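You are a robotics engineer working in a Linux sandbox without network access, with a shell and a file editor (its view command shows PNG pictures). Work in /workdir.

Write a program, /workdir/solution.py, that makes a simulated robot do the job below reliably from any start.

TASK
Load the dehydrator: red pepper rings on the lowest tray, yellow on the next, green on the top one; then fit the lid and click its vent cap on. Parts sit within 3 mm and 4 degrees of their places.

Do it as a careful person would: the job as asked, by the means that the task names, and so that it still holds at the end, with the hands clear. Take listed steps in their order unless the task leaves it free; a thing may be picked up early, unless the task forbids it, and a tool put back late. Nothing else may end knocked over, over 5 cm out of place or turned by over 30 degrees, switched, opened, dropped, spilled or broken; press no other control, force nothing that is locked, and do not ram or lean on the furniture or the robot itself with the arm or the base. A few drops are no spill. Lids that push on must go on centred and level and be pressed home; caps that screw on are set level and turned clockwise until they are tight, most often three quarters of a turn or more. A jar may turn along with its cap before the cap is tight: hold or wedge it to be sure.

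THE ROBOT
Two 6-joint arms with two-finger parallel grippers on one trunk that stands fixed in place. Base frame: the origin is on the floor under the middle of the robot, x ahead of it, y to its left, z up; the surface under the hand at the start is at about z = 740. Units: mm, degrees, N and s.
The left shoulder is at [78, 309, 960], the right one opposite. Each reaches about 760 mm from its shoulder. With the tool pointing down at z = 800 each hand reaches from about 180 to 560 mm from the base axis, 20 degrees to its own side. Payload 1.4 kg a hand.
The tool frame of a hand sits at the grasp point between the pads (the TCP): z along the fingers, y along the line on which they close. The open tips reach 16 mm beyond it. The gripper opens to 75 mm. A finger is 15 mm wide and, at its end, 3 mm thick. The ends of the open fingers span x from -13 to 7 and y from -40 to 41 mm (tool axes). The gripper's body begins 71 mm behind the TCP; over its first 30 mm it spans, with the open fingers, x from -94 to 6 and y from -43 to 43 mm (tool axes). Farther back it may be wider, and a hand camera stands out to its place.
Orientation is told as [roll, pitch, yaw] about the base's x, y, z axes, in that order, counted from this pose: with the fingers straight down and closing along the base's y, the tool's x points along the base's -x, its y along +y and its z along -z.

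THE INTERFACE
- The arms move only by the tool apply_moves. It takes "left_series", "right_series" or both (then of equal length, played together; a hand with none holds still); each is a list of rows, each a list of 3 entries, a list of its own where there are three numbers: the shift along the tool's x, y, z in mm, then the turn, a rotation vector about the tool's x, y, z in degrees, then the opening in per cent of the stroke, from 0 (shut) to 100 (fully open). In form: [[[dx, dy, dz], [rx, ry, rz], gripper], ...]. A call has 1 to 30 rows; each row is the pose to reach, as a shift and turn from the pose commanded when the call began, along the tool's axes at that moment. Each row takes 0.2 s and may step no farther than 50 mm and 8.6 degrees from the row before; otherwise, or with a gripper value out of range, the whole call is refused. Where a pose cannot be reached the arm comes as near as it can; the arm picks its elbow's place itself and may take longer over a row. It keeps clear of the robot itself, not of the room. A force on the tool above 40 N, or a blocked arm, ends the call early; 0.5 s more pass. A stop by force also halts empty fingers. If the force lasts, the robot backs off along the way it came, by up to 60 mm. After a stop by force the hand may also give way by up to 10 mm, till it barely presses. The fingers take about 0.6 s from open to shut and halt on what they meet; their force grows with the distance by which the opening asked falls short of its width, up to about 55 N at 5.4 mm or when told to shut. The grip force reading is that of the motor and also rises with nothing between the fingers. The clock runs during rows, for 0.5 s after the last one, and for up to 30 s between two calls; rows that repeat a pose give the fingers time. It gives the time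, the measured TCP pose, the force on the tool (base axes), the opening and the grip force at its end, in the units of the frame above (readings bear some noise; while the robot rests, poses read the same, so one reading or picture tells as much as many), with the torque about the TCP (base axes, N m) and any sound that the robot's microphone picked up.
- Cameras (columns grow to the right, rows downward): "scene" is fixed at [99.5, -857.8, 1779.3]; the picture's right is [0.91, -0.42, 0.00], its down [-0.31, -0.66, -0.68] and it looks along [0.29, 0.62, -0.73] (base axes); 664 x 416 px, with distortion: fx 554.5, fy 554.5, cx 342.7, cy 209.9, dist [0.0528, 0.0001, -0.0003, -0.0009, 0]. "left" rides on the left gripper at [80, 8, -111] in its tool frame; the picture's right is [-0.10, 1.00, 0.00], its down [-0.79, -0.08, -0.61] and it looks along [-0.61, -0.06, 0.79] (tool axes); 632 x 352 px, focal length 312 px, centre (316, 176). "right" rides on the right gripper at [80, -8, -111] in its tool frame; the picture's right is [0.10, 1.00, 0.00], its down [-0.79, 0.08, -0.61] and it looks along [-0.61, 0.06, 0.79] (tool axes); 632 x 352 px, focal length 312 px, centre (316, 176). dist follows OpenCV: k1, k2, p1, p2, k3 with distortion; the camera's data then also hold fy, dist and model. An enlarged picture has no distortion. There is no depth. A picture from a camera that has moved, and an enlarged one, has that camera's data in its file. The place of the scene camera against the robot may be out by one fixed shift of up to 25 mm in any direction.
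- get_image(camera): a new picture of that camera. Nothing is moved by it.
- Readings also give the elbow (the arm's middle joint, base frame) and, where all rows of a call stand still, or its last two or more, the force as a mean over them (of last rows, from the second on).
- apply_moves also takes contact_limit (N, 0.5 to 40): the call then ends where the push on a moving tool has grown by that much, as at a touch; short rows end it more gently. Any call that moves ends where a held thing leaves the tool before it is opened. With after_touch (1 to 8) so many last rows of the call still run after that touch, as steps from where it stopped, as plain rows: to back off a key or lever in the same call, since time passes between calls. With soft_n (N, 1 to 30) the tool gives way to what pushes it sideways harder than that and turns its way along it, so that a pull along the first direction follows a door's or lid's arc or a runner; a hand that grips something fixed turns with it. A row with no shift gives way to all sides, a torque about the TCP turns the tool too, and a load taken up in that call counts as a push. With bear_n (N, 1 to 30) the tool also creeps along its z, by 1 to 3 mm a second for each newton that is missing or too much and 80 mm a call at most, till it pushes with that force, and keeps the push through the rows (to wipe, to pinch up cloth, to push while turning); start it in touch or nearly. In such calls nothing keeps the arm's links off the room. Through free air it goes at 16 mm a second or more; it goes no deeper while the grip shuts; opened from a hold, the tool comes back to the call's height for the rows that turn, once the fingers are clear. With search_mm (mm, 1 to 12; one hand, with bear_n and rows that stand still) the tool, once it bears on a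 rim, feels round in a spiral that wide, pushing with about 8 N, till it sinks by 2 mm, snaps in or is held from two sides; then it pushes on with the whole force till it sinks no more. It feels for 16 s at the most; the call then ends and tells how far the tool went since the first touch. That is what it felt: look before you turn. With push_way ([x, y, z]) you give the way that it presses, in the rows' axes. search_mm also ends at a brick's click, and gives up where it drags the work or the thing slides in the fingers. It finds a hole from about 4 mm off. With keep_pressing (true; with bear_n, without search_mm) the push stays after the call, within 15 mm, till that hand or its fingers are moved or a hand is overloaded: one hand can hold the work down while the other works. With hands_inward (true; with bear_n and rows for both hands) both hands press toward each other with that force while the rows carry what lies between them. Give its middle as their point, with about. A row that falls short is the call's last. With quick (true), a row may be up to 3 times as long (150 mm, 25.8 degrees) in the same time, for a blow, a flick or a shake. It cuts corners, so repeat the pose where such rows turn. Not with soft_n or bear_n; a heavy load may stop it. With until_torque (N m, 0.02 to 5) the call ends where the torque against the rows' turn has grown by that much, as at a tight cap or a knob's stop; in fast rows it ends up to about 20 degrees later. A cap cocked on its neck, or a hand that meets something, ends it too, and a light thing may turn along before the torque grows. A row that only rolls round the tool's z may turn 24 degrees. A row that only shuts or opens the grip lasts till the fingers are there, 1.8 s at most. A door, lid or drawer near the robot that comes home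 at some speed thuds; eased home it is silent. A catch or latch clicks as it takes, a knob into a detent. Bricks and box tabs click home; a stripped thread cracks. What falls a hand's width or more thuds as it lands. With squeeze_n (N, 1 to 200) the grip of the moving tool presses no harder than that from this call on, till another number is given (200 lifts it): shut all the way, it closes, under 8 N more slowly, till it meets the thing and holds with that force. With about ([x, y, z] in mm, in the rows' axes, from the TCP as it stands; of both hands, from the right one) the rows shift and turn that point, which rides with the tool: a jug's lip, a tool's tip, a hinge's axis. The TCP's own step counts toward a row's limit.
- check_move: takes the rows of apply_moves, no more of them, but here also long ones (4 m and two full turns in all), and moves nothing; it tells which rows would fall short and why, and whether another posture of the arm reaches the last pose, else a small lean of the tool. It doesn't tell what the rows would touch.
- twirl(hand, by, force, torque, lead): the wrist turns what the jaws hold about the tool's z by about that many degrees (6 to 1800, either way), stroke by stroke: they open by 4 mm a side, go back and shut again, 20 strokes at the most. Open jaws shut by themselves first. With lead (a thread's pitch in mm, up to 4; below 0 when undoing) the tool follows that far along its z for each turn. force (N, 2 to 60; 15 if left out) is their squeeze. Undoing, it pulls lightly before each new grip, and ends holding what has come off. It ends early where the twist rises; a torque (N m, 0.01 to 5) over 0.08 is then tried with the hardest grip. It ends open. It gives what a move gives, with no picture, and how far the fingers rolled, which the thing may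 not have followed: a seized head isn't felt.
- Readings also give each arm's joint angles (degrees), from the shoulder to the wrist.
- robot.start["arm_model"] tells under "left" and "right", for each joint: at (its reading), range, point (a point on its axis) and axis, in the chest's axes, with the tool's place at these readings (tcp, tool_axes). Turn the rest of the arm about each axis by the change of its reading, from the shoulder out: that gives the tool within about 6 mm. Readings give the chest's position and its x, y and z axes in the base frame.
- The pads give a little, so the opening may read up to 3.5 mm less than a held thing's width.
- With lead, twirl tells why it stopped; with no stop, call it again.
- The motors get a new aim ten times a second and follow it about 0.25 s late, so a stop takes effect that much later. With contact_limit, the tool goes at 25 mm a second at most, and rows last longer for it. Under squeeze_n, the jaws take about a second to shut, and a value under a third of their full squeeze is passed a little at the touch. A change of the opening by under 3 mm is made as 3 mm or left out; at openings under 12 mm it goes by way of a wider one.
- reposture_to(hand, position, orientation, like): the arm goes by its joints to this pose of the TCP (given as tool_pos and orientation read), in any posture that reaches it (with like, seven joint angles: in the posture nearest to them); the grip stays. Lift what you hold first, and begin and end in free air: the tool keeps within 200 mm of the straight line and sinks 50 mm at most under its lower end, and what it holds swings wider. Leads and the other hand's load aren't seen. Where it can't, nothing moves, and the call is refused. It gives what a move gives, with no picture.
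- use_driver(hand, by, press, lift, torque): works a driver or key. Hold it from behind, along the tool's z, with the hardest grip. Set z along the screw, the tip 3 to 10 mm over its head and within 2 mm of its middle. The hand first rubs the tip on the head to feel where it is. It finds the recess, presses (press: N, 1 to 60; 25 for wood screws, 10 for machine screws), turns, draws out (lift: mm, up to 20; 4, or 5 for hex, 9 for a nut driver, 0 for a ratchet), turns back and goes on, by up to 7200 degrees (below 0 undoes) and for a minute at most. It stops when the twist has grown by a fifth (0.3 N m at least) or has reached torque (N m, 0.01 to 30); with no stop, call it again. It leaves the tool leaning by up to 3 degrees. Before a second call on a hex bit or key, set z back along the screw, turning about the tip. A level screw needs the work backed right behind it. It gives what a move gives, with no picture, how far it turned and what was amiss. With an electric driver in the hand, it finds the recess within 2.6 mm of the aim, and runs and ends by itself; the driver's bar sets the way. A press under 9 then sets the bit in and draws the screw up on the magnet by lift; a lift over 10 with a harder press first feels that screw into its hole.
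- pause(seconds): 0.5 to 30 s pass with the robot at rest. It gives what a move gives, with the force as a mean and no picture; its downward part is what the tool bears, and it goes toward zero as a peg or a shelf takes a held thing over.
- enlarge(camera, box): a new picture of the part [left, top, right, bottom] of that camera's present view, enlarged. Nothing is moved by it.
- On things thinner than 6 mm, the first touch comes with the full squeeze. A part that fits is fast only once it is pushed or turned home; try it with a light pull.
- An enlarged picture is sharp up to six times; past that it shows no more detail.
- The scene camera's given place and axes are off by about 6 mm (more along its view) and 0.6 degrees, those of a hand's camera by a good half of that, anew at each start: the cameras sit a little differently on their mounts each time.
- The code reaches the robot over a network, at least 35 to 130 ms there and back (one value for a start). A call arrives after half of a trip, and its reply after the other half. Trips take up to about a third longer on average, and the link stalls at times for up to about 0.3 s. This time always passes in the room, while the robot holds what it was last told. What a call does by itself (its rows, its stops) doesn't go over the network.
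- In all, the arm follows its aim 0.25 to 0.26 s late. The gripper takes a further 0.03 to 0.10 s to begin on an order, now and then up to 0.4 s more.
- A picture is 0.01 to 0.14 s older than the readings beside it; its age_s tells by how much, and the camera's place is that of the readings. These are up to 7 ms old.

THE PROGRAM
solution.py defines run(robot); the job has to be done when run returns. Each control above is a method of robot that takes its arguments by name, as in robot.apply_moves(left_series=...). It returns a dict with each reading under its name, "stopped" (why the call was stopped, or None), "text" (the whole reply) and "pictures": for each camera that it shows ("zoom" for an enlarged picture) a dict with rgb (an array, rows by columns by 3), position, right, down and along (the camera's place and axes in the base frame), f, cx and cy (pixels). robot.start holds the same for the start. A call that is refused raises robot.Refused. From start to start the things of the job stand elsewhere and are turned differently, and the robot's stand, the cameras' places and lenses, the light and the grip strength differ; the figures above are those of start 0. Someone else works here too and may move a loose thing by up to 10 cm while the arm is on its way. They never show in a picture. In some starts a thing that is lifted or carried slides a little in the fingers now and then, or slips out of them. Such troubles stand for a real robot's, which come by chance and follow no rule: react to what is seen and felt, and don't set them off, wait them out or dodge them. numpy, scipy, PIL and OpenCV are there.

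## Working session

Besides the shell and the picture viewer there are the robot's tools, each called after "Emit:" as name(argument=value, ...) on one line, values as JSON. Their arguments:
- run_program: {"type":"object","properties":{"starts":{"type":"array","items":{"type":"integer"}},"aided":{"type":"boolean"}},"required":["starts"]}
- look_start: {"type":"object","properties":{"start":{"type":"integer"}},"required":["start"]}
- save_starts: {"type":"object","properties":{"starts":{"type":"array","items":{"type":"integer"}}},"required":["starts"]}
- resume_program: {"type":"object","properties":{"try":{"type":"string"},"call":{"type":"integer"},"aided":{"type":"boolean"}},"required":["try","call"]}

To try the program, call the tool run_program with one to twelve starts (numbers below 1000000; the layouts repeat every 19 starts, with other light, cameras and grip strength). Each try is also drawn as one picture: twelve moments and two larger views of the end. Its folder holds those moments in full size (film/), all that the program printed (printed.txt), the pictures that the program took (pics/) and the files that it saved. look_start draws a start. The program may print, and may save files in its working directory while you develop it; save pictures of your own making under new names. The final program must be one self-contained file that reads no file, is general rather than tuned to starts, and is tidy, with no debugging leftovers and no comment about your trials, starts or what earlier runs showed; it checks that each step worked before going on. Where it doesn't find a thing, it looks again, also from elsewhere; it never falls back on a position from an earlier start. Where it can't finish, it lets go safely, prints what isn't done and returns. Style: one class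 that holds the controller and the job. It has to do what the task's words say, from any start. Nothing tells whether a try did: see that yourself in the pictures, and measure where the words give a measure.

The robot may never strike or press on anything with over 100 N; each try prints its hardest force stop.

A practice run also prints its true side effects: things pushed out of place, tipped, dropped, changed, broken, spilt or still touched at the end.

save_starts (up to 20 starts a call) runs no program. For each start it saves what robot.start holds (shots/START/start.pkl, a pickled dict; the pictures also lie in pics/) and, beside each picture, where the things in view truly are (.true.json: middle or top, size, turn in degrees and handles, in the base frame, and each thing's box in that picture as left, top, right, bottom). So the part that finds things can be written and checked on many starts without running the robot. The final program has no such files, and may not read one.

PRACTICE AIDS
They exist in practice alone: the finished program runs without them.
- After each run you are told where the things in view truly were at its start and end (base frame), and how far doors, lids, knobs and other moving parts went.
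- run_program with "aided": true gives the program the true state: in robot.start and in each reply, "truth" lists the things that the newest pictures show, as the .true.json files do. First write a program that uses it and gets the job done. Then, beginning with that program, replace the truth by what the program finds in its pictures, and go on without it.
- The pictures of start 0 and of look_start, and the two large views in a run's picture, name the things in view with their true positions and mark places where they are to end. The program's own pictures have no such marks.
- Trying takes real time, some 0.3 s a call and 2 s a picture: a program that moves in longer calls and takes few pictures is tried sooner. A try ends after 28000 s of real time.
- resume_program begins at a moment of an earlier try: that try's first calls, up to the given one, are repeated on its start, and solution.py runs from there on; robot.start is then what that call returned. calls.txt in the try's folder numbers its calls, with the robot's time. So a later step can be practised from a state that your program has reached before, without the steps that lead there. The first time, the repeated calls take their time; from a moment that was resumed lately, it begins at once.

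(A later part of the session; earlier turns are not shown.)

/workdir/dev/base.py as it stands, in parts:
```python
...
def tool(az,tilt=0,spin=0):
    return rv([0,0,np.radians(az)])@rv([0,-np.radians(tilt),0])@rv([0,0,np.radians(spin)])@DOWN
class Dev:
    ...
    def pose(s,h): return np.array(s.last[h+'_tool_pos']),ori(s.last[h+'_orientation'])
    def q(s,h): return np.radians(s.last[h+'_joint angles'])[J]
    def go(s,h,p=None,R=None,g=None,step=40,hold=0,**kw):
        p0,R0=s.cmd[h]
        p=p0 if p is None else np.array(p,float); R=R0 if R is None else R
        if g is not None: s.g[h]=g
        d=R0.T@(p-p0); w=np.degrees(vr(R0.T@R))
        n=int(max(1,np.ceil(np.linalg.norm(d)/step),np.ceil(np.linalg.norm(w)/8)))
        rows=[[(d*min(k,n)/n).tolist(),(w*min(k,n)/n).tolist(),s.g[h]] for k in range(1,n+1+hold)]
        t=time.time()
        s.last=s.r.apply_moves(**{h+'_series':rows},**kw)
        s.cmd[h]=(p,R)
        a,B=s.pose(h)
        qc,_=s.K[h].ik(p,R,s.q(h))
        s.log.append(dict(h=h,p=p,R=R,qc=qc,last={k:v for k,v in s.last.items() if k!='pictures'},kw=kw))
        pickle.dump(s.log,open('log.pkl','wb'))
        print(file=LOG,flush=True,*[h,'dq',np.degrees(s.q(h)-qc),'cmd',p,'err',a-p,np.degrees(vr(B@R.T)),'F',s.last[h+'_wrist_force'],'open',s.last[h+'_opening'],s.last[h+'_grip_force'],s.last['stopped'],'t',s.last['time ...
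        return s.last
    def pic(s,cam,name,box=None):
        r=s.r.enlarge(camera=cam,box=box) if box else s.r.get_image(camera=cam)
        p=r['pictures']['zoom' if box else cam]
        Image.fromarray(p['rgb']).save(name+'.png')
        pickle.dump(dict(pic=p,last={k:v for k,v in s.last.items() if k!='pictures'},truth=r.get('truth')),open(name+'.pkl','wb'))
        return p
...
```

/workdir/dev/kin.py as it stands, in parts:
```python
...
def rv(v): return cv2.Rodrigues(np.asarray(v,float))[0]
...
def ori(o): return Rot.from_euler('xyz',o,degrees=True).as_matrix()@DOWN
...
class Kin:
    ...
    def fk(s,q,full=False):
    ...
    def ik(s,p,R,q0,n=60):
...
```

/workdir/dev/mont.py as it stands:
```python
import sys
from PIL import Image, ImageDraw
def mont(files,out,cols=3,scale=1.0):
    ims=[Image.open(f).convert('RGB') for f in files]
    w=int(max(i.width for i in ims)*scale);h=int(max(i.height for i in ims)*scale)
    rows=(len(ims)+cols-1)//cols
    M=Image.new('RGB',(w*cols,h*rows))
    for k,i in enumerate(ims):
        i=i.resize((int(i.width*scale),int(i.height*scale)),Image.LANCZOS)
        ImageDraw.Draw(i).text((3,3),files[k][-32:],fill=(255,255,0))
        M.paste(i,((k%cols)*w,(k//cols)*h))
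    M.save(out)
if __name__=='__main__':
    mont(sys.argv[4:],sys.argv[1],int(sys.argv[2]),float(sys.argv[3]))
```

View /workdir/dev/m1.png

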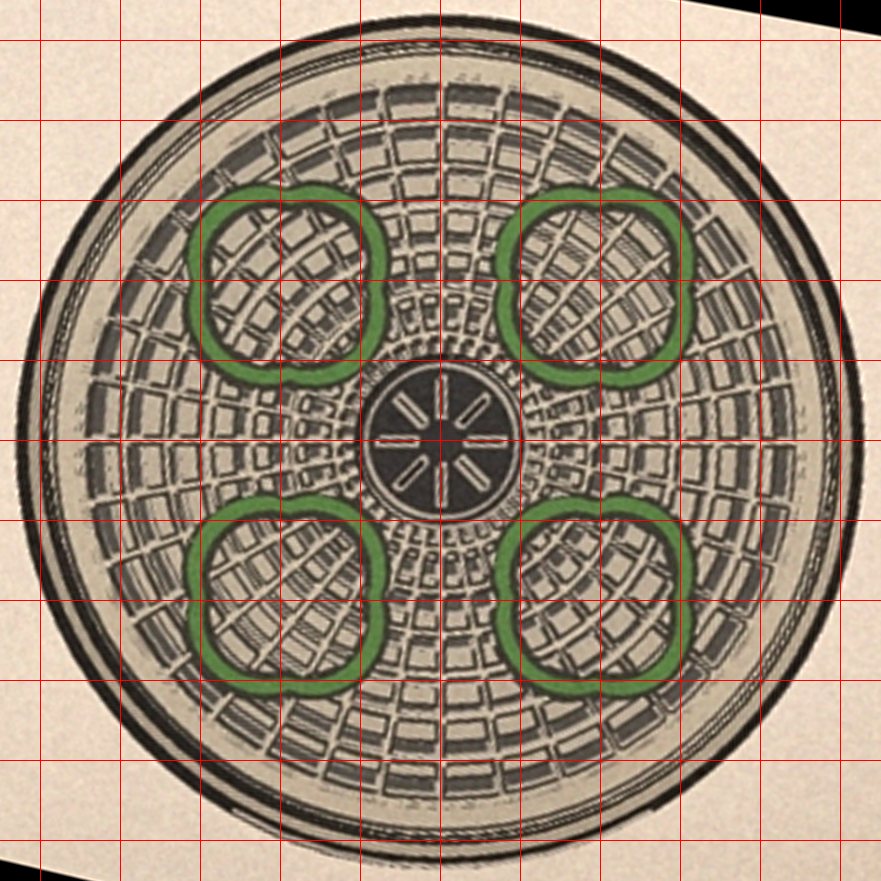

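```bash
cd /workdir; cat > dev/e4.py <<'E'
def run(robot):
    d=Dev(robot)
    T=robot.start['truth']
    B=np.array([t for t in T if 'base' in t['name']][0]['centre'])
    d.go('right',[300,-330,980],tool(0))
    rng=np.random.default_rng(1)
    def cam_ok(p,R,h):
        c=p+R@[80,8,-111]; al=R@np.array([-.61,0,.79]); v=np.array([B[0],B[1],800])-c
        Rc=np.array([R@[0,1,0],R@[-.79,0,-.61],al]); w=Rc@v
        return abs(w[0]/w[2])<.45 and -.4<w[1]/w[2]<0.05 and c[2]>900
    for h,n in(('left',40),('right',16)):
        K=d.K[h];k=0;ax=np.array([60,300 if h=='left' else -300])
        while k<n:
            if h=='left': p=np.array([B[0],B[1],0])+rng.uniform([-200,-200,860],[80,200,1000])
            else: p=rng.uniform([250,-100,880],[550,200,1020])
            az=np.degrees(np.arctan2(*(p[:2]-ax)[::-1]))
            R=tool(az,rng.uniform(-5,30),rng.uniform(-90,90))
            if not cam_ok(p,R,h): continue
            q,e=K.ik(p,R,d.q(h))
            if e>.1 or q[2]<0.2 or q[2]>2.5 or (q-K.lim[:,0]).min()<.1 or (K.lim[:,1]-q).min()<.1: continue
            q0=d.q(h)
            if abs(q[5]-q0[5])>2: continue
            d.go(h,p,R,hold=1); d.pic(h,f'v_{h}_{k:02d}'); k+=1
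            if k%4==0:
                for sg in (1,-1):
                    dq=np.radians([2,4,-4,5,3,6])*sg
                    d.go(h,*K.fk(q+dq)); d.go(h,*K.fk(q-dq*.25),hold=1); d.pic(h,f'v_{h}_{k-1:02d}_{sg+1}')
        if h=='left': d.go(h,[300,520,1000],tool(30))
E
cat dev/kin.py dev/base.py dev/e4.py > solution.py
```

```text
(no output)
```

Emit:
run_program(starts=[18,5,0], aided=true)

```text
start 18: the program ran to its end; ended at 187 s after 198 calls; force stops 0; side effects: none; picture: runs/007_start18/film.png
truly, at the start (base frame, mm): dehydrator base middle [440.0, 274.0, 771.0], turned -91.0 degrees; drying tray middle [334.0, 538.0, 757.0], turned 1.0 degrees; red pepper ring middle [375.0, -76.0, 758.0], turned 12.0 degrees; red pepper ring middle [285.0, 6.0, 758.0], turned 25.0 degrees; red pepper ring middle [500.0, -35.0, 758.0], turned 142.0 degrees; red pepper ring middle [281.0, 92.0, 758.0], turned 56.0 degrees; drying tray middle [453.0, 787.0, 757.0], turned -80.0 degrees; yellow pepper ring middle [368.0, 95.0, 758.0], turned 84.0 degrees; yellow pepper ring middle [511.0, -217.0, 754.0], turned 26.0 degrees; yellow pepper ring middle [287.0, -78.0, 758.0], turned 38.0 degrees; yellow pepper ring middle [429.0, -261.0, 748.0], turned 3.0 degrees; drying tray middle [571.0, 517.0, 757.0], turned 11.0 degrees; green pepper ring middle [585.0, 105.0, 748.0], turned -179.0 degrees; green pepper ring middle [315.0, -266.0, 748.0], turned -4.0 degrees; green pepper ring middle [509.0, 50.0, 757.0], turned -137.0 degrees; green pepper ring middle [373.0, 11.0, 758.0], turned 67.0 degrees
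truly, at the end (base frame, mm): dehydrator base middle [440.0, 274.0, 771.0], turned -91.0 degrees; drying tray middle [334.0, 538.0, 757.0], turned 1.0 degrees; red pepper ring middle [285.0, 6.0, 758.0], turned 25.0 degrees; red pepper ring middle [500.0, -35.0, 758.0], turned 142.0 degrees; red pepper ring middle [281.0, 92.0, 758.0], turned 56.0 degrees; drying tray middle [453.0, 787.0, 757.0], turned -80.0 degrees; yellow pepper ring middle [368.0, 95.0, 758.0], turned 84.0 degrees; yellow pepper ring middle [511.0, -217.0, 754.0], turned 26.0 degrees; yellow pepper ring middle [429.0, -261.0, 748.0], turned 3.0 degrees; drying tray middle [571.0, 517.0, 757.0], turned 11.0 degrees; green pepper ring middle [585.0, 105.0, 748.0], turned -179.0 degrees; green pepper ring middle [315.0, -266.0, 748.0], turned -4.0 degrees; green pepper ring middle [509.0, 50.0, 757.0], turned -137.0 degrees; green pepper ring middle [373.0, 11.0, 758.0], turned 67.0 degrees; dehydrator lid middle [678.0, -119.0, 759.0], turned 90.0 degrees; vent cap middle [283.0, 228.0, 749.0], turned 148.0 degrees

start 5: the program ran to its end; ended at 192 s after 198 calls; force stops 0; side effects: none; picture: runs/007_start5/film.png
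truly, at the start (base frame, mm): dehydrator base middle [467.0, 219.0, 771.0], turned -93.0 degrees; drying tray middle [334.0, 455.0, 757.0], turned 5.0 degrees; red pepper ring middle [279.0, -282.0, 755.0], turned -66.0 degrees; red pepper ring middle [272.0, -52.0, 758.0], turned 20.0 degrees; red pepper ring middle [470.0, -156.0, 758.0], turned -73.0 degrees; red pepper ring middle [284.0, 46.0, 758.0], turned -119.0 degrees; drying tray middle [358.0, 696.0, 757.0], turned 7.0 degrees; yellow pepper ring middle [408.0, 65.0, 758.0], turned 174.0 degrees; yellow pepper ring middle [575.0, -262.0, 748.0], turned -175.0 degrees; yellow pepper ring middle [267.0, -136.0, 758.0], turned 33.0 degrees; yellow pepper ring middle [360.0, -247.0, 758.0], turned -104.0 degrees; drying tray middle [580.0, 519.0, 757.0], turned 4.0 degrees; green pepper ring middle [638.0, 124.0, 748.0], turned -126.0 degrees; green pepper ring middle [398.0, -340.0, 748.0], turned -98.0 degrees; green pepper ring middle [491.0, 61.0, 756.0], turned 110.0 degrees; green pepper ring middle [462.0, -30.0, 758.0], turned -166.0 degrees
truly, at the end (base frame, mm): dehydrator base middle [467.0, 219.0, 771.0], turned -93.0 degrees; drying tray middle [334.0, 455.0, 757.0], turned 5.0 degrees; red pepper ring middle [279.0, -282.0, 755.0], turned -66.0 degrees; red pepper ring middle [272.0, -52.0, 758.0], turned 20.0 degrees; red pepper ring middle [470.0, -156.0, 758.0], turned -73.0 degrees; red pepper ring middle [284.0, 46.0, 758.0], turned -119.0 degrees; drying tray middle [358.0, 696.0, 757.0], turned 7.0 degrees; yellow pepper ring middle [408.0, 65.0, 758.0], turned 174.0 degrees; yellow pepper ring middle [575.0, -262.0, 748.0], turned -175.0 degrees; yellow pepper ring middle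 [267.0, -136.0, 758.0], turned 33.0 degrees; yellow pepper ring middle [360.0, -247.0, 758.0], turned -104.0 degrees; drying tray middle [580.0, 519.0, 757.0], turned 4.0 degrees; green pepper ring middle [638.0, 124.0, 748.0], turned -126.0 degrees; green pepper ring middle [398.0, -340.0, 748.0], turned -98.0 degrees; green pepper ring middle [491.0, 61.0, 756.0], turned 110.0 degrees; green pepper ring middle [462.0, -30.0, 758.0], turned -166.0 degrees

start 0: the program ran to its end; ended at 198 s after 198 calls; force stops 0; side effects: none; picture: runs/007_start0/film.png
truly, at the start (base frame, mm): dehydrator base middle [513.0, 168.0, 771.0], turned -90.0 degrees; drying tray middle [374.0, 406.0, 757.0], turned -4.0 degrees; red pepper ring middle [420.0, -213.0, 758.0], turned 95.0 degrees; red pepper ring middle [327.0, -104.0, 758.0], turned 25.0 degrees; red pepper ring middle [515.0, -211.0, 758.0], turned -164.0 degrees; red pepper ring middle [331.0, 30.0, 758.0], turned -35.0 degrees; drying tray middle [408.0, 646.0, 757.0], turned 7.0 degrees; yellow pepper ring middle [684.0, 164.0, 748.0], turned 42.0 degrees; yellow pepper ring middle [459.0, -300.0, 758.0], turned -155.0 degrees; yellow pepper ring middle [376.0, -375.0, 748.0], turned -81.0 degrees; yellow pepper ring middle [546.0, -372.0, 748.0], turned -77.0 degrees; drying tray middle [619.0, 422.0, 757.0], turned 5.0 degrees; green pepper ring middle [683.0, 56.0, 748.0], turned -60.0 degrees; green pepper ring middle [333.0, -275.0, 758.0], turned 35.0 degrees; green pepper ring middle [413.0, -58.0, 758.0], turned 1.0 degrees; green pepper ring middle [500.0, -133.0, 758.0], turned 165.0 degrees
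truly, at the end (base frame, mm): dehydrator base middle [513.0, 168.0, 771.0], turned -90.0 degrees; drying tray middle [374.0, 406.0, 757.0], turned -4.0 degrees; red pepper ring middle [420.0, -213.0, 758.0], turned 95.0 degrees; red pepper ring middle [327.0, -104.0, 758.0], turned 25.0 degrees; red pepper ring middle [515.0, -211.0, 758.0], turned -164.0 degrees; red pepper ring middle [331.0, 30.0, 758.0], turned -35.0 degrees; drying tray middle [408.0, 646.0, 757.0], turned 7.0 degrees; yellow pepper ring middle [684.0, 164.0, 748.0], turned 42.0 degrees; yellow pepper ring middle [459.0, -300.0, 758.0], turned -155.0 degrees; yellow pepper ring middle [376.0, -375.0, 748.0], turned -81.0 degrees; yellow pepper ring middle [546.0, -372.0, 748.0], turned -77.0 degrees; drying tray middle [619.0, 422.0, 757.0], turned 5.0 degrees; green pepper ring middle [683.0, 56.0, 748.0], turned -60.0 degrees; green pepper ring middle [333.0, -275.0, 758.0], turned 35.0 degrees; green pepper ring middle [413.0, -58.0, 758.0], turned 1.0 degrees; green pepper ring middle [500.0, -133.0, 758.0], turned 165.0 degrees
```

```bash
cd /workdir; ls runs; d=$(ls -d runs/* | tail -1); python3 dev/mont.py dev/m1.png 4 0.7 $d/v_left_0[0-7].png $d/v_right_0[0-3].png
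```

```text
002_start18
003_start15
004_start18
005_start18
006_start18
007_start0
007_start18
007_start5
```

View /workdir/dev/m1.png

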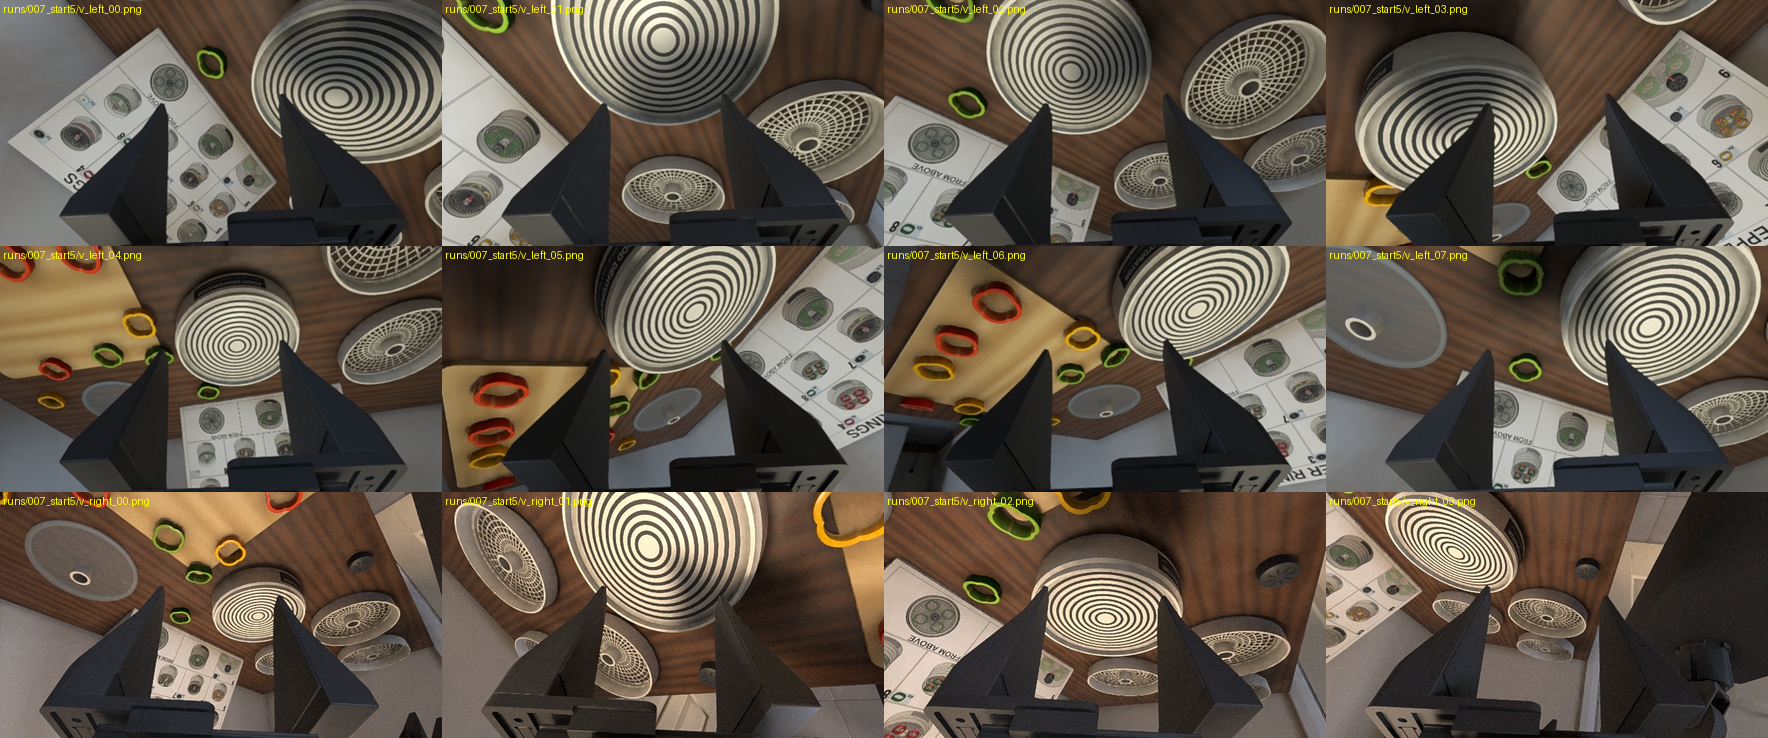

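```bash
cd /workdir; cat > dev/prof.py <<'E'
import pickle,numpy as np,cv2,json,sys
from PIL import Image
from scipy.ndimage import map_coordinates as mc, gaussian_filter1d as g1
from scipy.optimize import minimize
np.set_printoptions(precision=2,suppress=True,linewidth=170)
def load(n):
    j=json.load(open(f'runs/002_start18/pics/{n:03d}_zoom.json'));j={k:np.array(v) for k,v in j.items()};j['rgb']=np.array(Image.open(f'runs/002_start18/pics/{n:03d}_zoom.png').convert('RGB'));return j
def proj(p,P):
    d=P-p['position'];z=d@p['along'];return np.stack([p['cx']-.5+p['f']*(d@p['right'])/z,p['cy']-.5+p['f']*(d@p['down'])/z],-1)
def back(p,uv,z):
    r=p['along']+p['right']*(uv[0]+.5-p['cx'])/p['f']+p['down']*(uv[1]+.5-p['cy'])/p['f'];return p['position']+r*(z-p['position'][2])/r[2]
def prof(p,c,rs):
    a=np.linspace(0,2*np.pi,360,endpoint=False);P=c+rs[:,None,None]*np.stack([np.cos(a),np.sin(a),0*a],-1)
    uv=proj(p,P);return np.median(mc(p['rgb'].mean(2),[uv[...,1],uv[...,0]],order=1),1)
def go(n,uv,z,r0,r1,name,show=(0,110)):
    p=load(n);c=back(p,uv,z);rs=np.arange(r0,r1,.2)
    x=minimize(lambda x:-np.sum(np.diff(g1(prof(p,c+[*x,0],rs),2))**2),[0,0],method='Nelder-Mead',options=dict(initial_simplex=[[0,0],[1,0],[0,1]],xatol=.02)).x
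    c=c+[*x,0];rs=np.arange(*show,.05);g=g1(prof(p,c,rs),5,order=1)*20
    i=[k for k in range(1,len(g)-1) if abs(g[k])>abs(g[k-1]) and abs(g[k])>=abs(g[k+1]) and abs(g[k])>.2*abs(g).max()]
    print(name,c,' '.join('%.1f%s'%(rs[k],'+' if g[k]>0 else '-') for k in i))
go(6,(279,215),774,94,104,'tray rim',(90,110))
go(6,(289,217),744,25,85,'tray grid',(17,92))
go(6,(281,213),764,9,18,'tray hub',(5,20))
go(7,(272,207),794,5,80,'base deck',(5,92))
go(7,(270,210),802,94,104,'base rim',(92,110))
go(8,(336,179),779,8,18,'lid tube',(5,20))
go(8,(320,204),748,85,105,'lid rim',(80,110))
go(9,(313,152),758,18,25,'cap',(17,30))
E
python3 dev/prof.py; python3 - <<'E'
import pickle,glob
seen=set()
for f in glob.glob('runs/007_start18/v_*.pkl'):
    for t in pickle.load(open(f,'rb'))['truth']:
        if t['name'] not in seen: seen.add(t['name']);print(t)
E
```

```text
tray rim [323.27 540.59 774.  ] 98.5+ 102.0-
tray grid [323.13 540.51 744.  ] 18.2+ 26.4+ 28.6- 37.0+ 39.4- 47.7+ 50.0- 58.4+ 60.7- 69.1+ 71.4- 79.7+ 82.1- 90.4+
tray hub [323.45 540.92 764.  ] 13.1+ 17.4-
base deck [431.29 272.17 794.  ] 12.2- 16.2+ 21.3- 25.4+ 30.5- 34.5+ 39.6- 43.7+ 48.8- 52.8+ 57.9- 62.0+ 67.1- 71.1+ 76.2- 80.3+ 85.4- 89.4+
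base rim [431.55 272.06 802.  ] 97.1- 98.4+ 102.1-
lid tube [ 673.74 -128.23  779.  ] 13.0+ 17.8-
lid rim [ 673.59 -128.12  748.  ] 92.6+ 97.2- 101.7-
cap [271.45 225.36 758.  ] 22.5+
{'name': 'dehydrator base', 'centre': [440.0, 274.0, 771.0], 'size': [212.0, 212.0, 62.0], 'yaw': -91.0, 'tilt': 0, 'foot_top_z': [740.0, 802.0]}
{'name': 'drying tray', 'centre': [334.0, 538.0, 757.0], 'size': [200.0, 200.0, 34.0], 'yaw': 1.0, 'tilt': 0, 'foot_top_z': [740.0, 774.0], 'handles': [[334.0, 538.0, 756.0]]}
{'name': 'red pepper ring', 'centre': [375.0, -76.0, 758.0], 'size': [51.0, 52.0, 16.0], 'yaw': 12.0, 'tilt': 0, 'foot_top_z': [750.0, 766.0]}
{'name': 'yellow pepper ring', 'centre': [368.0, 95.0, 758.0], 'size': [51.0, 51.0, 16.0], 'yaw': 84.0, 'tilt': 0, 'foot_top_z': [750.0, 766.0]}
{'name': 'green pepper ring', 'centre': [585.0, 105.0, 748.0], 'size': [52.0, 51.0, 16.0], 'yaw': -179.0, 'tilt': 0, 'foot_top_z': [740.0, 756.0]}
{'name': 'dehydrator lid', 'centre': [678.0, -119.0, 759.0], 'size': [200.0, 200.0, 39.0], 'yaw': 90.0, 'tilt': 0, 'foot_top_z': [740.0, 779.0], 'handles': [[678.0, -119.0, 769.0]]}
{'name': 'vent cap', 'centre': [283.0, 228.0, 749.0], 'size': [43.0, 43.0, 18.0], 'yaw': 148.0, 'tilt': 0, 'foot_top_z': [740.0, 758.0]}
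```

```bash
cd /workdir; python3 - <<'E'
import sys;sys.path.insert(0,'dev')
from kin import *
import pickle
from PIL import Image
np.set_printoptions(precision=2,suppress=True,linewidth=150)
rows=[]
for h in('left','right'):
  for side in(-1,1):
    row=[]
    for s in range(0,12):
        d=pickle.load(open(f'shots/{s}/start.pkl','rb'));c=d['pictures'][h]
        R=ori(d[h+'_orientation']);p=np.array(d[h+'_tool_pos'])
        def pr(x):
            v=p+R@np.array(x)-c['position'];return np.array([c['cx']+c['f']*(v@c['right'])/(v@c['along']),c['cy']+c['f']*(v@c['down'])/(v@c['along'])])
        u0=np.array({('left',-1):(232,150),('left',1):(409,135),('right',-1):(223,135),('right',1):(400,150)}[h,side])
        im=cv2.resize(c['rgb'][u0[1]-15:u0[1]+15,u0[0]-15:u0[0]+15],None,fx=5,fy=5,interpolation=cv2.INTER_CUBIC)
        im=(255*(im/255)**.6).astype('u1')
        for x in([6,side*37.5,16],[-6,side*37.5,16],[6,side*40.5,16]):
            cv2.circle(im,tuple(((pr(x)-u0+15)*5).astype(int)),2,(0,255,255),-1)
        row.append(im)
    rows.append(np.hstack(row))
Image.fromarray(np.vstack(rows)).save('dev/m1.png')
E
```

```text
(no output)
```

View /workdir/dev/m1.png

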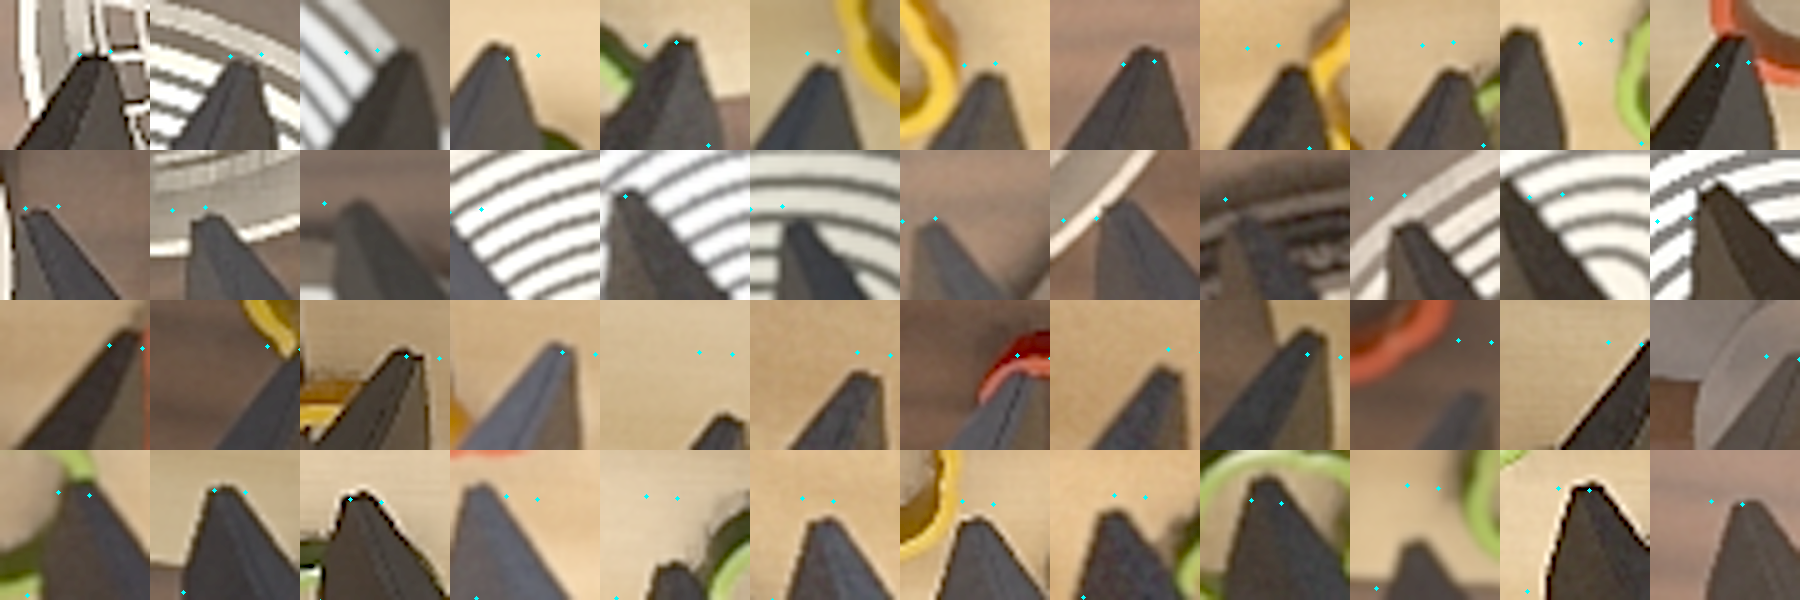

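```bash
cd /workdir; cat > dev/vis0.py <<'E'
import sys;sys.path.insert(0,'/workdir/dev')
from kin import *
import pickle,glob
from types import SimpleNamespace as NS
from PIL import Image
np.set_printoptions(precision=2,suppress=True,linewidth=170)
UP=np.array([0,0,1.])
def unit(v): return v/np.linalg.norm(v,axis=-1,keepdims=True)
def project(v,P):
    c=(P-v.pos)@v.R; return c[...,:2]/np.maximum(c[...,2:],1)*v.f+v.c
def sample(im,uv,border=0):
    sh=uv.shape[:-1]; m=uv.reshape(-1,sh[-1],2).astype('f4')
    o=cv2.remap(im,m,None,cv2.INTER_LINEAR,borderMode=cv2.BORDER_CONSTANT,borderValue=border); return o.reshape(sh+im.shape[2:])
def gmask(v,p,R,opening,m=4):
    M=np.ones(v.rgb.shape[:2],'u1'); h=opening/2
    parts=[[(x,y,z) for x in(-94,6+m) for y in(-h-30,h+30) for z in(-71+m,-100)]]
    for s in(-1,1):
        for seg in(((16+m,-6,3),(-10,-22,6)),((-10,-22,6),(-71,-94,25))):
            parts.append([(x,s*y,z) for z,b,t in seg for x in(b-m,6+m) for y in(h-m,h+t+m)])
    for P in parts:
        cv2.fillConvexPoly(M,cv2.convexHull(project(v,p+np.array(P,float)@R.T).astype('i4')),0)
    return M
def mkview(pic):
    v=NS(rgb=pic['rgb'],pos=np.array(pic['position']),R=np.array([pic['right'],pic['down'],pic['along']]).T,f=pic['f'],c=np.array([pic['cx'],pic['cy']])-.5)
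    u,_,w=np.linalg.svd(v.R);v.R=u@w
    v.gray=cv2.GaussianBlur(v.rgb.astype('f4').mean(2),(0,0),.7); v.free=np.ones(v.gray.shape,'u1'); return v
def load(f,h):
    d=pickle.load(open(f,'rb'));v=mkview(d['pic']);l=d['last']
    v.tp=np.array(l[h+'_tool_pos']);v.tR=ori(l[h+'_orientation']);v.q=np.radians(l[h+'_joint angles'])[J];v.truth=d['truth']
    v.free=gmask(v,v.tp,v.tR,l[h+'_opening']);return v
def ring_pts(E,step=4):
    o=[]
    for k,(r,z,pol) in enumerate(E):
        a=np.linspace(0,2*np.pi,int(np.clip(6.3*r/step,24,120)),endpoint=False)
        o.append(np.c_[r*np.cos(a),r*np.sin(a),z+0*a,np.cos(a),np.sin(a),0*a,pol+0*a,k+0*a])
    return np.vstack(o)
def edges(v,P,N,pol,w):
    uv=project(v,P);T=np.cross(N,v.n);t=unit(project(v,P+.5*T)-uv);n=t[:,::-1]*[1,-1]
    out=project(v,P+N)-uv;sc=(out*n).sum(1);n*=np.sign(sc)[:,None];sc=abs(sc)
    W=np.maximum(w*sc,1.5);K=int(np.clip(W.max()*2,4,40));s=np.linspace(-1,1,2*K+1)*(W[:,None]+.5)
    Q=uv[:,None]+s[...,None]*n[:,None]
    g=(sample(v.gray,Q+.6*n[:,None])-sample(v.gray,Q-.6*n[:,None]))*pol[:,None]
    ok=sample(v.free.astype('f4'),Q).min(1)>.99
    i=np.clip((g*np.exp(-.5*(s/W[:,None])**2)).argmax(1),1,2*K-1);k=np.arange(len(P))
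    a,b,c=g[k,i-1],g[k,i],g[k,i+1];den=np.minimum(a-2*b+c,-1e-6)
    off=s[k,i]+np.clip(.5*(a-c)/den,-1,1)*(s[:,1]-s[:,0])
    return uv+off[:,None]*n,n,ok,ok&(b>3)&(den<-1e-5),sc
def fit(v,M,c,Rm,stages,wall=None):
    for w,rmax in stages:
        S=M[np.hypot(M[:,0],M[:,1])<=rmax]
        if wall:
            e=(v.pos-c)@Rm;t=(wall[1]-S[:,2])/(e[2]-S[:,2]);x=S[:,:2]+t[:,None]*(e[:2]-S[:,:2])
            S=S[(np.hypot(*x.T)<wall[0]-2)|(S[:,2]>wall[1]-.1)]
        v.n=Rm[:,2];Q,n,ok,good,sc=edges(v,c+S[:,:3]@Rm.T,S[:,3:6]@Rm.T,S[:,6],w)
        if good.sum()<12: return None
        S,Q,n,sc=S[good],Q[good],n[good],sc[good]
        for it in range(4):
            X=S[:,:3]@Rm.T;r=((project(v,c+X)-Q)*n).sum(1)
            G=np.stack([((project(v,c+X+.1*e)-Q)*n).sum(1)-r for e in np.eye(3)],1)*10
            Jm=np.c_[G,np.cross(X,G)@Rm[:,:2]]
            s=max(1.5*np.median(abs(r)),.3);W=1/(1+(r/s)**2)/s**2
            d=-np.linalg.solve(Jm.T@(Jm*W[:,None])+np.diag([.01,.01,.01,100,100]),Jm.T@(W*r))
            c=c+d[:3];Rm=Rm@rv([d[3],d[4],0])
    return NS(c=c,R=Rm,S=S,Q=Q,n=n,r=r,inl=(abs(r)<.7).sum(),vis=ok.sum(),rms=np.median(abs(r)))
def bull(v,c,span=60):
    g=np.arange(-span-50,span+50.1,1.);X,Y=np.meshgrid(g,g);uv=project(v,c+np.stack([X,Y,0*X],-1))
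    im=cv2.GaussianBlur(sample(v.gray,uv),(0,0),.8);fr=cv2.erode(sample(v.free,uv),np.ones((5,5)))
    z=cv2.Sobel(im,-1,1,0)+1j*cv2.Sobel(im,-1,0,1);z=z*z/(abs(z)**2+400)*fr
    k=np.arange(-50,51);K=k[None]+1j*k[:,None];K=K*K/(abs(K)**2+1)*(abs(K)<50)*(abs(K)>9)/(abs(K)+1)
    A=cv2.filter2D(z.real,-1,K.real)+cv2.filter2D(z.imag,-1,K.imag);A=A[50:-50,50:-50]
    i,j=np.unravel_index(A.argmax(),A.shape);return c+[j-span,i-span,0],A.max()/abs(K).sum()
BASE=[(12+9*k+4*j,-8,2*j-1) for k in range(9) for j in(0,1)]
def draw(v,fits,name,sc=2):
    im=cv2.resize(v.rgb,None,fx=sc,fy=sc,interpolation=cv2.INTER_CUBIC);im[cv2.resize(v.free,None,fx=sc,fy=sc)==0,2]+=50
    for f in fits:
        if f is None: continue
        for p,r in zip(project(v,f.c+f.S[:,:3]@f.R.T),f.r): cv2.circle(im,tuple(((p+.5)*sc).astype(int)),1,(0,255,0) if abs(r)<.7 else (255,0,0),-1)
    Image.fromarray(im).save(name)
E
cat > dev/t1.py <<'E'
from vis0 import *
M=ring_pts(BASE);out={}
for s in(18,5,0):
  for h in('left','right'):
    o=[]
    for f in sorted(glob.glob(f'/workdir/runs/007_start{s}/v_{h}_*.pkl')):
        v=load(f,h);B=np.array(v.truth[0]['centre']);B[2]=802
        c,score=bull(v,B-[0,0,8]);best=None
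        for k in(.94,1,1.06):
            F=fit(v,M,v.pos+(c-v.pos)*k+[0,0,8],np.eye(3),[(4,26),(4,26),(3,44),(3,62),(3,90),(2,90),(1,90)],(96.5,0))
            if F and(not best or F.inl>best.inl): best=F
        F=best
        if F and F.inl>.6*F.vis and F.inl>300: F.v=v;F.B=B;F.f=f;o.append(F)
        else: print('bad',f,score,F and (F.inl,F.vis))
    print(s,h,len(o),np.median([F.rms for F in o]));E=np.array([np.r_[F.c-F.B,np.degrees(np.cross(F.R[:,2],UP))[:2]] for F in o]);print(E.mean(0),E.std(0))
    draw(o[3].v,[o[3]],f'/workdir/dev/d_{s}_{h}.png',1)
    out[s,h]=[dict(f=F.f,q=F.v.q,tp=F.v.tp,tR=F.v.tR,pos=F.v.pos,R=F.v.R,c=(F.c-F.v.pos)@F.v.R,n=F.R[:,2]@F.v.R,B=F.B,inl=F.inl) for F in o]
pickle.dump(out,open('/workdir/dev/basefits.pkl','wb'))
E
cd dev; time python3 t1.py; python3 mont.py m1.png 3 1 d_*_left.png d_*_right.png
```

```text
bad /workdir/runs/007_start18/v_left_07_0.pkl 0.43441424579704585 (np.int64(307), np.int64(954))
bad /workdir/runs/007_start18/v_left_17.pkl 0.31675016658011557 (np.int64(462), np.int64(928))
bad /workdir/runs/007_start18/v_left_21.pkl 0.2716731436682189 (np.int64(294), np.int64(726))
18 left 57 0.08732696558394598
[ 6.73  3.47 14.52 -0.07  3.46] [3.27 5.15 4.31 0.7  0.81]
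bad /workdir/runs/007_start18/v_right_00.pkl 0.23165563368424089 (np.int64(246), np.int64(612))
bad /workdir/runs/007_start18/v_right_06.pkl 0.2961058763781631 (np.int64(312), np.int64(632))
bad /workdir/runs/007_start18/v_right_07.pkl 0.2783955686693649 (np.int64(393), np.int64(673))
bad /workdir/runs/007_start18/v_right_11.pkl 0.24085821572388894 (np.int64(186), np.int64(607))
bad /workdir/runs/007_start18/v_right_11_0.pkl 0.261520741919346 (np.int64(250), np.int64(588))
bad /workdir/runs/007_start18/v_right_11_2.pkl 0.2635432033857289 (np.int64(245), np.int64(605))
bad /workdir/runs/007_start18/v_right_14.pkl 0.28098919755199986 (np.int64(311), np.int64(811))
18 right 17 0.07803460086993878
[ 3.41 10.98 11.78 -2.85 -0.82] [2.47 1.66 1.84 0.11 0.27]
bad /workdir/runs/007_start5/v_left_03.pkl 0.2710284749810333 (np.int64(222), np.int64(921))
bad /workdir/runs/007_start5/v_left_03_0.pkl 0.2771237551868843 (np.int64(213), np.int64(821))
bad /workdir/runs/007_start5/v_left_03_2.pkl 0.2778074965800169 (np.int64(195), np.int64(827))
bad /workdir/runs/007_start5/v_left_12.pkl 0.43752904017825905 (np.int64(286), np.int64(801))
bad /workdir/runs/007_start5/v_left_18.pkl 0.3788994851156681 (np.int64(359), np.int64(967))
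bad /workdir/runs/007_start5/v_left_34.pkl 0.4809648855966232 (np.int64(480), np.int64(956))
bad /workdir/runs/007_start5/v_left_37.pkl 0.30933266848189356 (np.int64(307), np.int64(819))
5 left 53 0.17176462435068146
[-7.1   0.11 -3.2   2.34 -2.15] [4.07 2.21 3.78 0.32 0.48]
bad /workdir/runs/007_start5/v_right_04.pkl 0.27406970616943344 (np.int64(204), np.int64(644))
bad /workdir/runs/007_start5/v_right_06.pkl 0.29529203711625934 (np.int64(338), np.int64(899))
bad /workdir/runs/007_start5/v_right_07.pkl 0.36302060987508095 (np.int64(354), np.int64(725))
bad /workdir/runs/007_start5/v_right_10.pkl 0.2922265635120458 (np.int64(270), np.int64(625))
bad /workdir/runs/007_start5/v_right_13.pkl 0.2680426019528813 (np.int64(240), np.int64(838))
5 right 19 0.09597825101074241
[ 6.19  0.6  13.2  -3.35  0.01] [6.12 4.04 2.41 1.38 0.84]
bad /workdir/runs/007_start0/v_left_10.pkl 0.35566165891389995 (np.int64(319), np.int64(815))
bad /workdir/runs/007_start0/v_left_31_0.pkl 0.37021367212115575 (np.int64(566), np.int64(1001))
bad /workdir/runs/007_start0/v_left_31_2.pkl 0.48244060782820586 (np.int64(503), np.int64(1044))
0 left 57 0.07190767329100324
[ 10.26 -10.18  11.44   3.82   3.69] [5.1  5.11 5.79 0.89 0.68]
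bad /workdir/runs/007_start0/v_right_03.pkl 0.44708795167333015 (np.int64(519), np.int64(949))
bad /workdir/runs/007_start0/v_right_03_0.pkl 0.36072275084974514 (np.int64(498), np.int64(889))
bad /workdir/runs/007_start0/v_right_03_2.pkl 0.3192559592767191 (np.int64(317), np.int64(826))
bad /workdir/runs/007_start0/v_right_04.pkl 0.32985915230815005 (np.int64(317), np.int64(896))
bad /workdir/runs/007_start0/v_right_07.pkl 0.30923984758456463 (np.int64(350), np.int64(740))
bad /workdir/runs/007_start0/v_right_07_0.pkl 0.30256946792311507 (np.int64(351), np.int64(869))
bad /workdir/runs/007_start0/v_right_07_2.pkl 0.3058119142588603 (np.int64(405), np.int64(836))
bad /workdir/runs/007_start0/v_right_08.pkl 0.2785123223731098 (np.int64(366), np.int64(640))
bad /workdir/runs/007_start0/v_right_09.pkl 0.31385541159760705 (np.int64(324), np.int64(923))
bad /workdir/runs/007_start0/v_right_13.pkl 0.272298740416527 (np.int64(251), np.int64(589))
bad /workdir/runs/007_start0/v_right_14.pkl 0.4966957675452717 (np.int64(472), np.int64(1074))
0 right 13 0.13151661691139518
[-1.09 -0.2  -3.25 -0.68 -0.73] [1.21 1.36 0.94 0.12 0.17]
real	0m13.938s
user	0m13.710s
sys	0m0.303s
```

View /workdir/dev/m1.png

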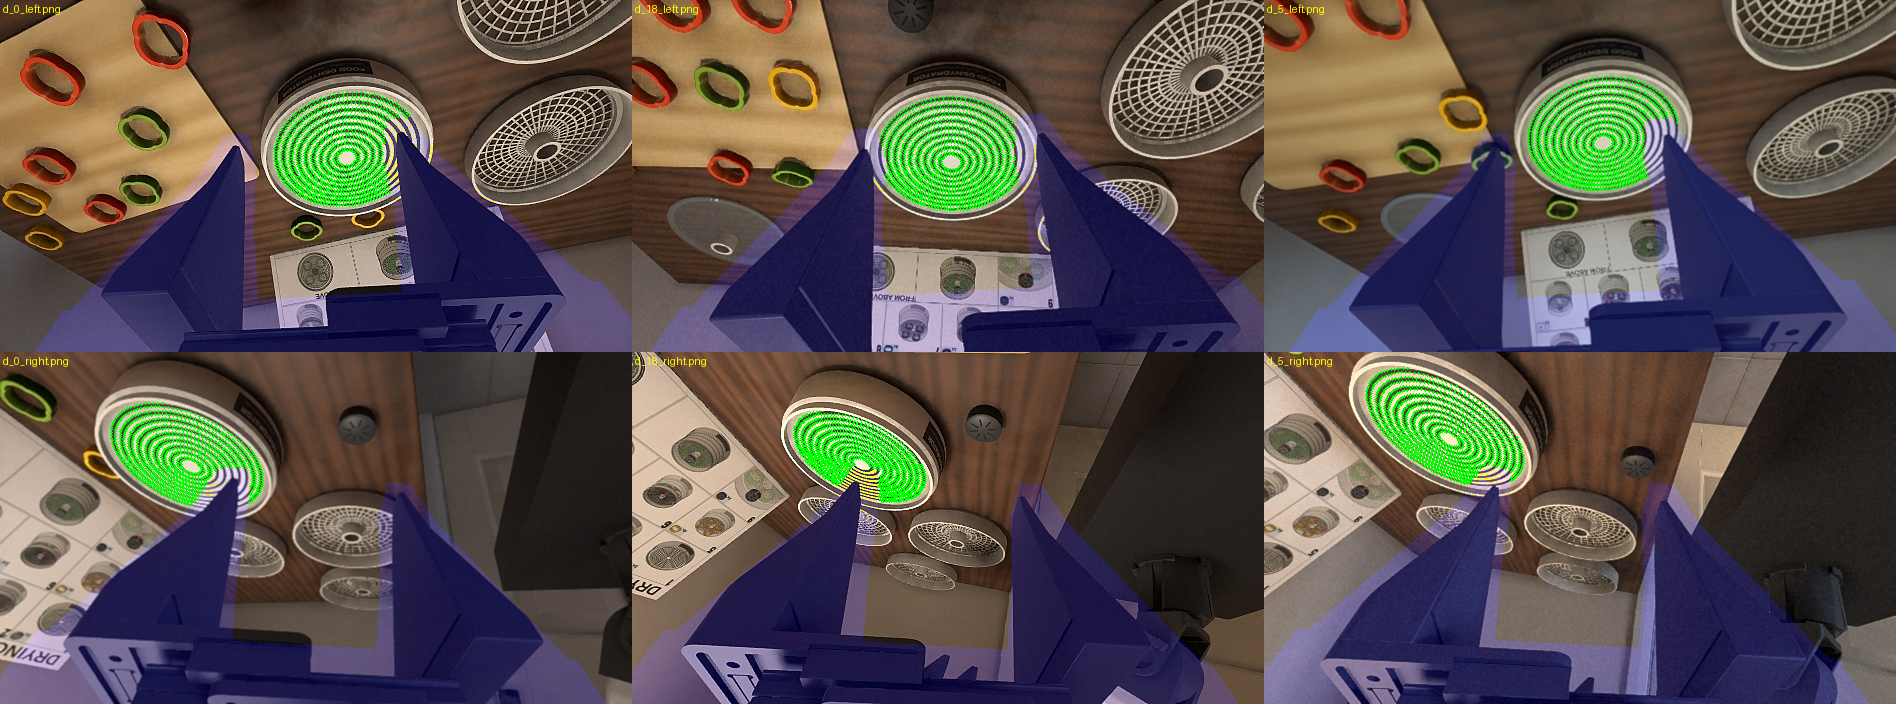

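```bash
cd /workdir/dev; cat > t2.py <<'E'
from vis0 import *
from scipy.optimize import least_squares
D=pickle.load(open('basefits.pkl','rb'))
for (s,h),o in D.items():
    K=Kin(pickle.load(open(f'../shots/{s}/start.pkl','rb'))['arm_model'][h],np.array([0,0,960.]))
    L=[l for l in pickle.load(open(f'../runs/007_start{s}/log.pkl','rb')) if l['h']==h]
    for d in o:
        d['q'],_=K.ik(d['tp'],d['tR'],d['q'])
        k=[i for i,l in enumerate(L) if np.allclose(l['last'][h+'_tool_pos'],d['tp'])][0]
        d['sg']=np.sign(np.radians(L[k]['last'][h+'_joint angles'])[J]-np.radians(L[k-1]['last'][h+'_joint angles'])[J]) if k else np.zeros(6)
        p,R,P,A=K.fk(d['q'],True)
        com=[(P[1]+P[2])/2,(P[2]+P[3])/2,P[4],p+R@[-40,0,-110]];ms=[1.2,1.0,.5,.9];first=[1,2,3,5]
        d['tau']=np.array([sum(m*np.cross(c-P[j],[0,0,-9.81e-3])@A[j] for m,c,f in zip(ms,com,first) if f>=j) for j in range(6)])
        d['cp']=d['tR'].T@(d['pos']-d['tp']);d['cR']=d['tR'].T@d['R']
    def res(x,use):
        r=[]
        for d in o:
            dq=x[:6]+use[0]*x[6:12]*d['tau']+use[1]*x[12:18]*d['sg']
            p,R=K.fk(d['q']+np.radians(dq));cp=p+R@(d['cp']+x[18:21]);cR=R@rv(np.radians(x[21:24]))@d['cR']
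            r.append(np.r_[cp+cR@d['c']-d['B']-x[24:27],np.degrees(np.cross(cR@d['n'],UP))[:2]*3])
        return np.array(r)
    sig=np.r_[[2]*6,[1]*6,[.5]*6,[3]*3,[.4]*3,.3,.3,2]
    print('==',s,h,len(o))
    for use in((0,0),(1,0),(1,1)):
        x=least_squares(lambda x:np.r_[res(x,use).ravel()/.5,x/sig],np.zeros(27),loss='soft_l1').x
        print(use,'rms',res(x,use).std(0))
    print(' off',x[:6],'sag',x[6:12],'back',x[12:18],'\n cam',x[18:24],'B',x[24:])
E
python3 t2.py
```

```text
== 18 left 57
(0, 0) rms [0.64 1.69 0.61 1.16 2.45]
(1, 0) rms [0.65 1.69 0.6  1.14 2.46]
(1, 1) rms [0.5  1.43 0.41 1.04 2.47]
 off [-0.14 -0.27  0.09  3.45 -0.36 -1.04] sag [-0.    0.02 -0.04  0.44  0.36  0.05] back [-0.18 -0.08 -0.03 -0.06 -0.09 -0.14] 
 cam [-2.8  -1.84  7.75  0.26 -0.09  0.09] B [-12.03   0.03   1.79]
== 18 right 17
(0, 0) rms [1.54 0.8  1.19 0.32 0.45]
(1, 0) rms [1.53 0.75 0.93 0.28 0.4 ]
(1, 1) rms [0.83 0.29 0.48 0.18 0.23]
 off [ 0.01  0.25 -1.87  1.07  1.7  -1.9 ] sag [ 0.    0.02  0.41 -0.14  0.69  0.01] back [-0.16 -0.1  -0.04 -0.03 -0.11 -0.08] 
 cam [ 0.09  3.8   0.7  -0.17  0.02 -0.15] B [-0.05 -0.07 -3.97]
== 5 left 53
(0, 0) rms [1.03 0.96 0.56 0.64 0.6 ]
(1, 0) rms [0.98 0.88 0.48 0.62 0.56]
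(1, 1) rms [0.68 0.62 0.42 0.5  0.42]
 off [ 1.45 -1.08  0.94 -1.17  2.5  -1.98] sag [-0.    0.08 -0.17  0.65  0.7  -0.1 ] back [-0.12 -0.03 -0.01 -0.08 -0.12 -0.2 ] 
 cam [-0.08  0.02  3.62  0.21 -0.28  0.05] B [ 2.39 -0.06  0.47]
== 5 right 19
(0, 0) rms [3.25 2.51 1.57 4.12 2.28]
(1, 0) rms [3.13 2.63 1.27 4.05 2.16]
(1, 1) rms [3.16 2.53 0.66 3.93 2.19]
 off [-0.4   2.08 -2.59  0.22  0.15 -4.49] sag [-0.   -0.02  0.39  0.6   0.28 -0.04] back [-0.12 -0.04  0.06 -0.03 -0.12 -0.09] 
 cam [ 1.24  0.2   1.53  0.04 -0.14 -0.1 ] B [-0.14 -0.17 -6.96]
== 0 left 57
(0, 0) rms [1.29 1.78 1.15 2.01 0.98]
(1, 0) rms [1.25 1.65 1.07 2.05 0.89]
(1, 1) rms [1.09 1.25 0.82 2.04 0.86]
 off [ 0.82 -0.53  0.02  4.37  2.08 -2.76] sag [ 0.    0.05  0.    0.57  2.36 -0.13] back [-0.17 -0.09 -0.01 -0.03 -0.09 -0.07] 
 cam [ 1.33 -0.64  0.01  0.14  0.01  0.12] B [-18.72   0.1    1.79]
== 0 right 13
(0, 0) rms [1.32 0.96 0.94 0.43 0.21]
(1, 0) rms [1.3  0.95 0.9  0.39 0.23]
(1, 1) rms [1.07 0.59 0.57 0.32 0.29]
 off [ 0.45 -0.84 -0.27 -0.62  0.89 -0.33] sag [ 0.    0.05  0.19  0.11 -0.03  0.06] back [-0.08 -0.07  0.02 -0.01  0.03 -0.08] 
 cam [-2.73  0.28 -1.55  0.02  0.24 -0.03] B [ 0.03  0.03 -1.22]
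```

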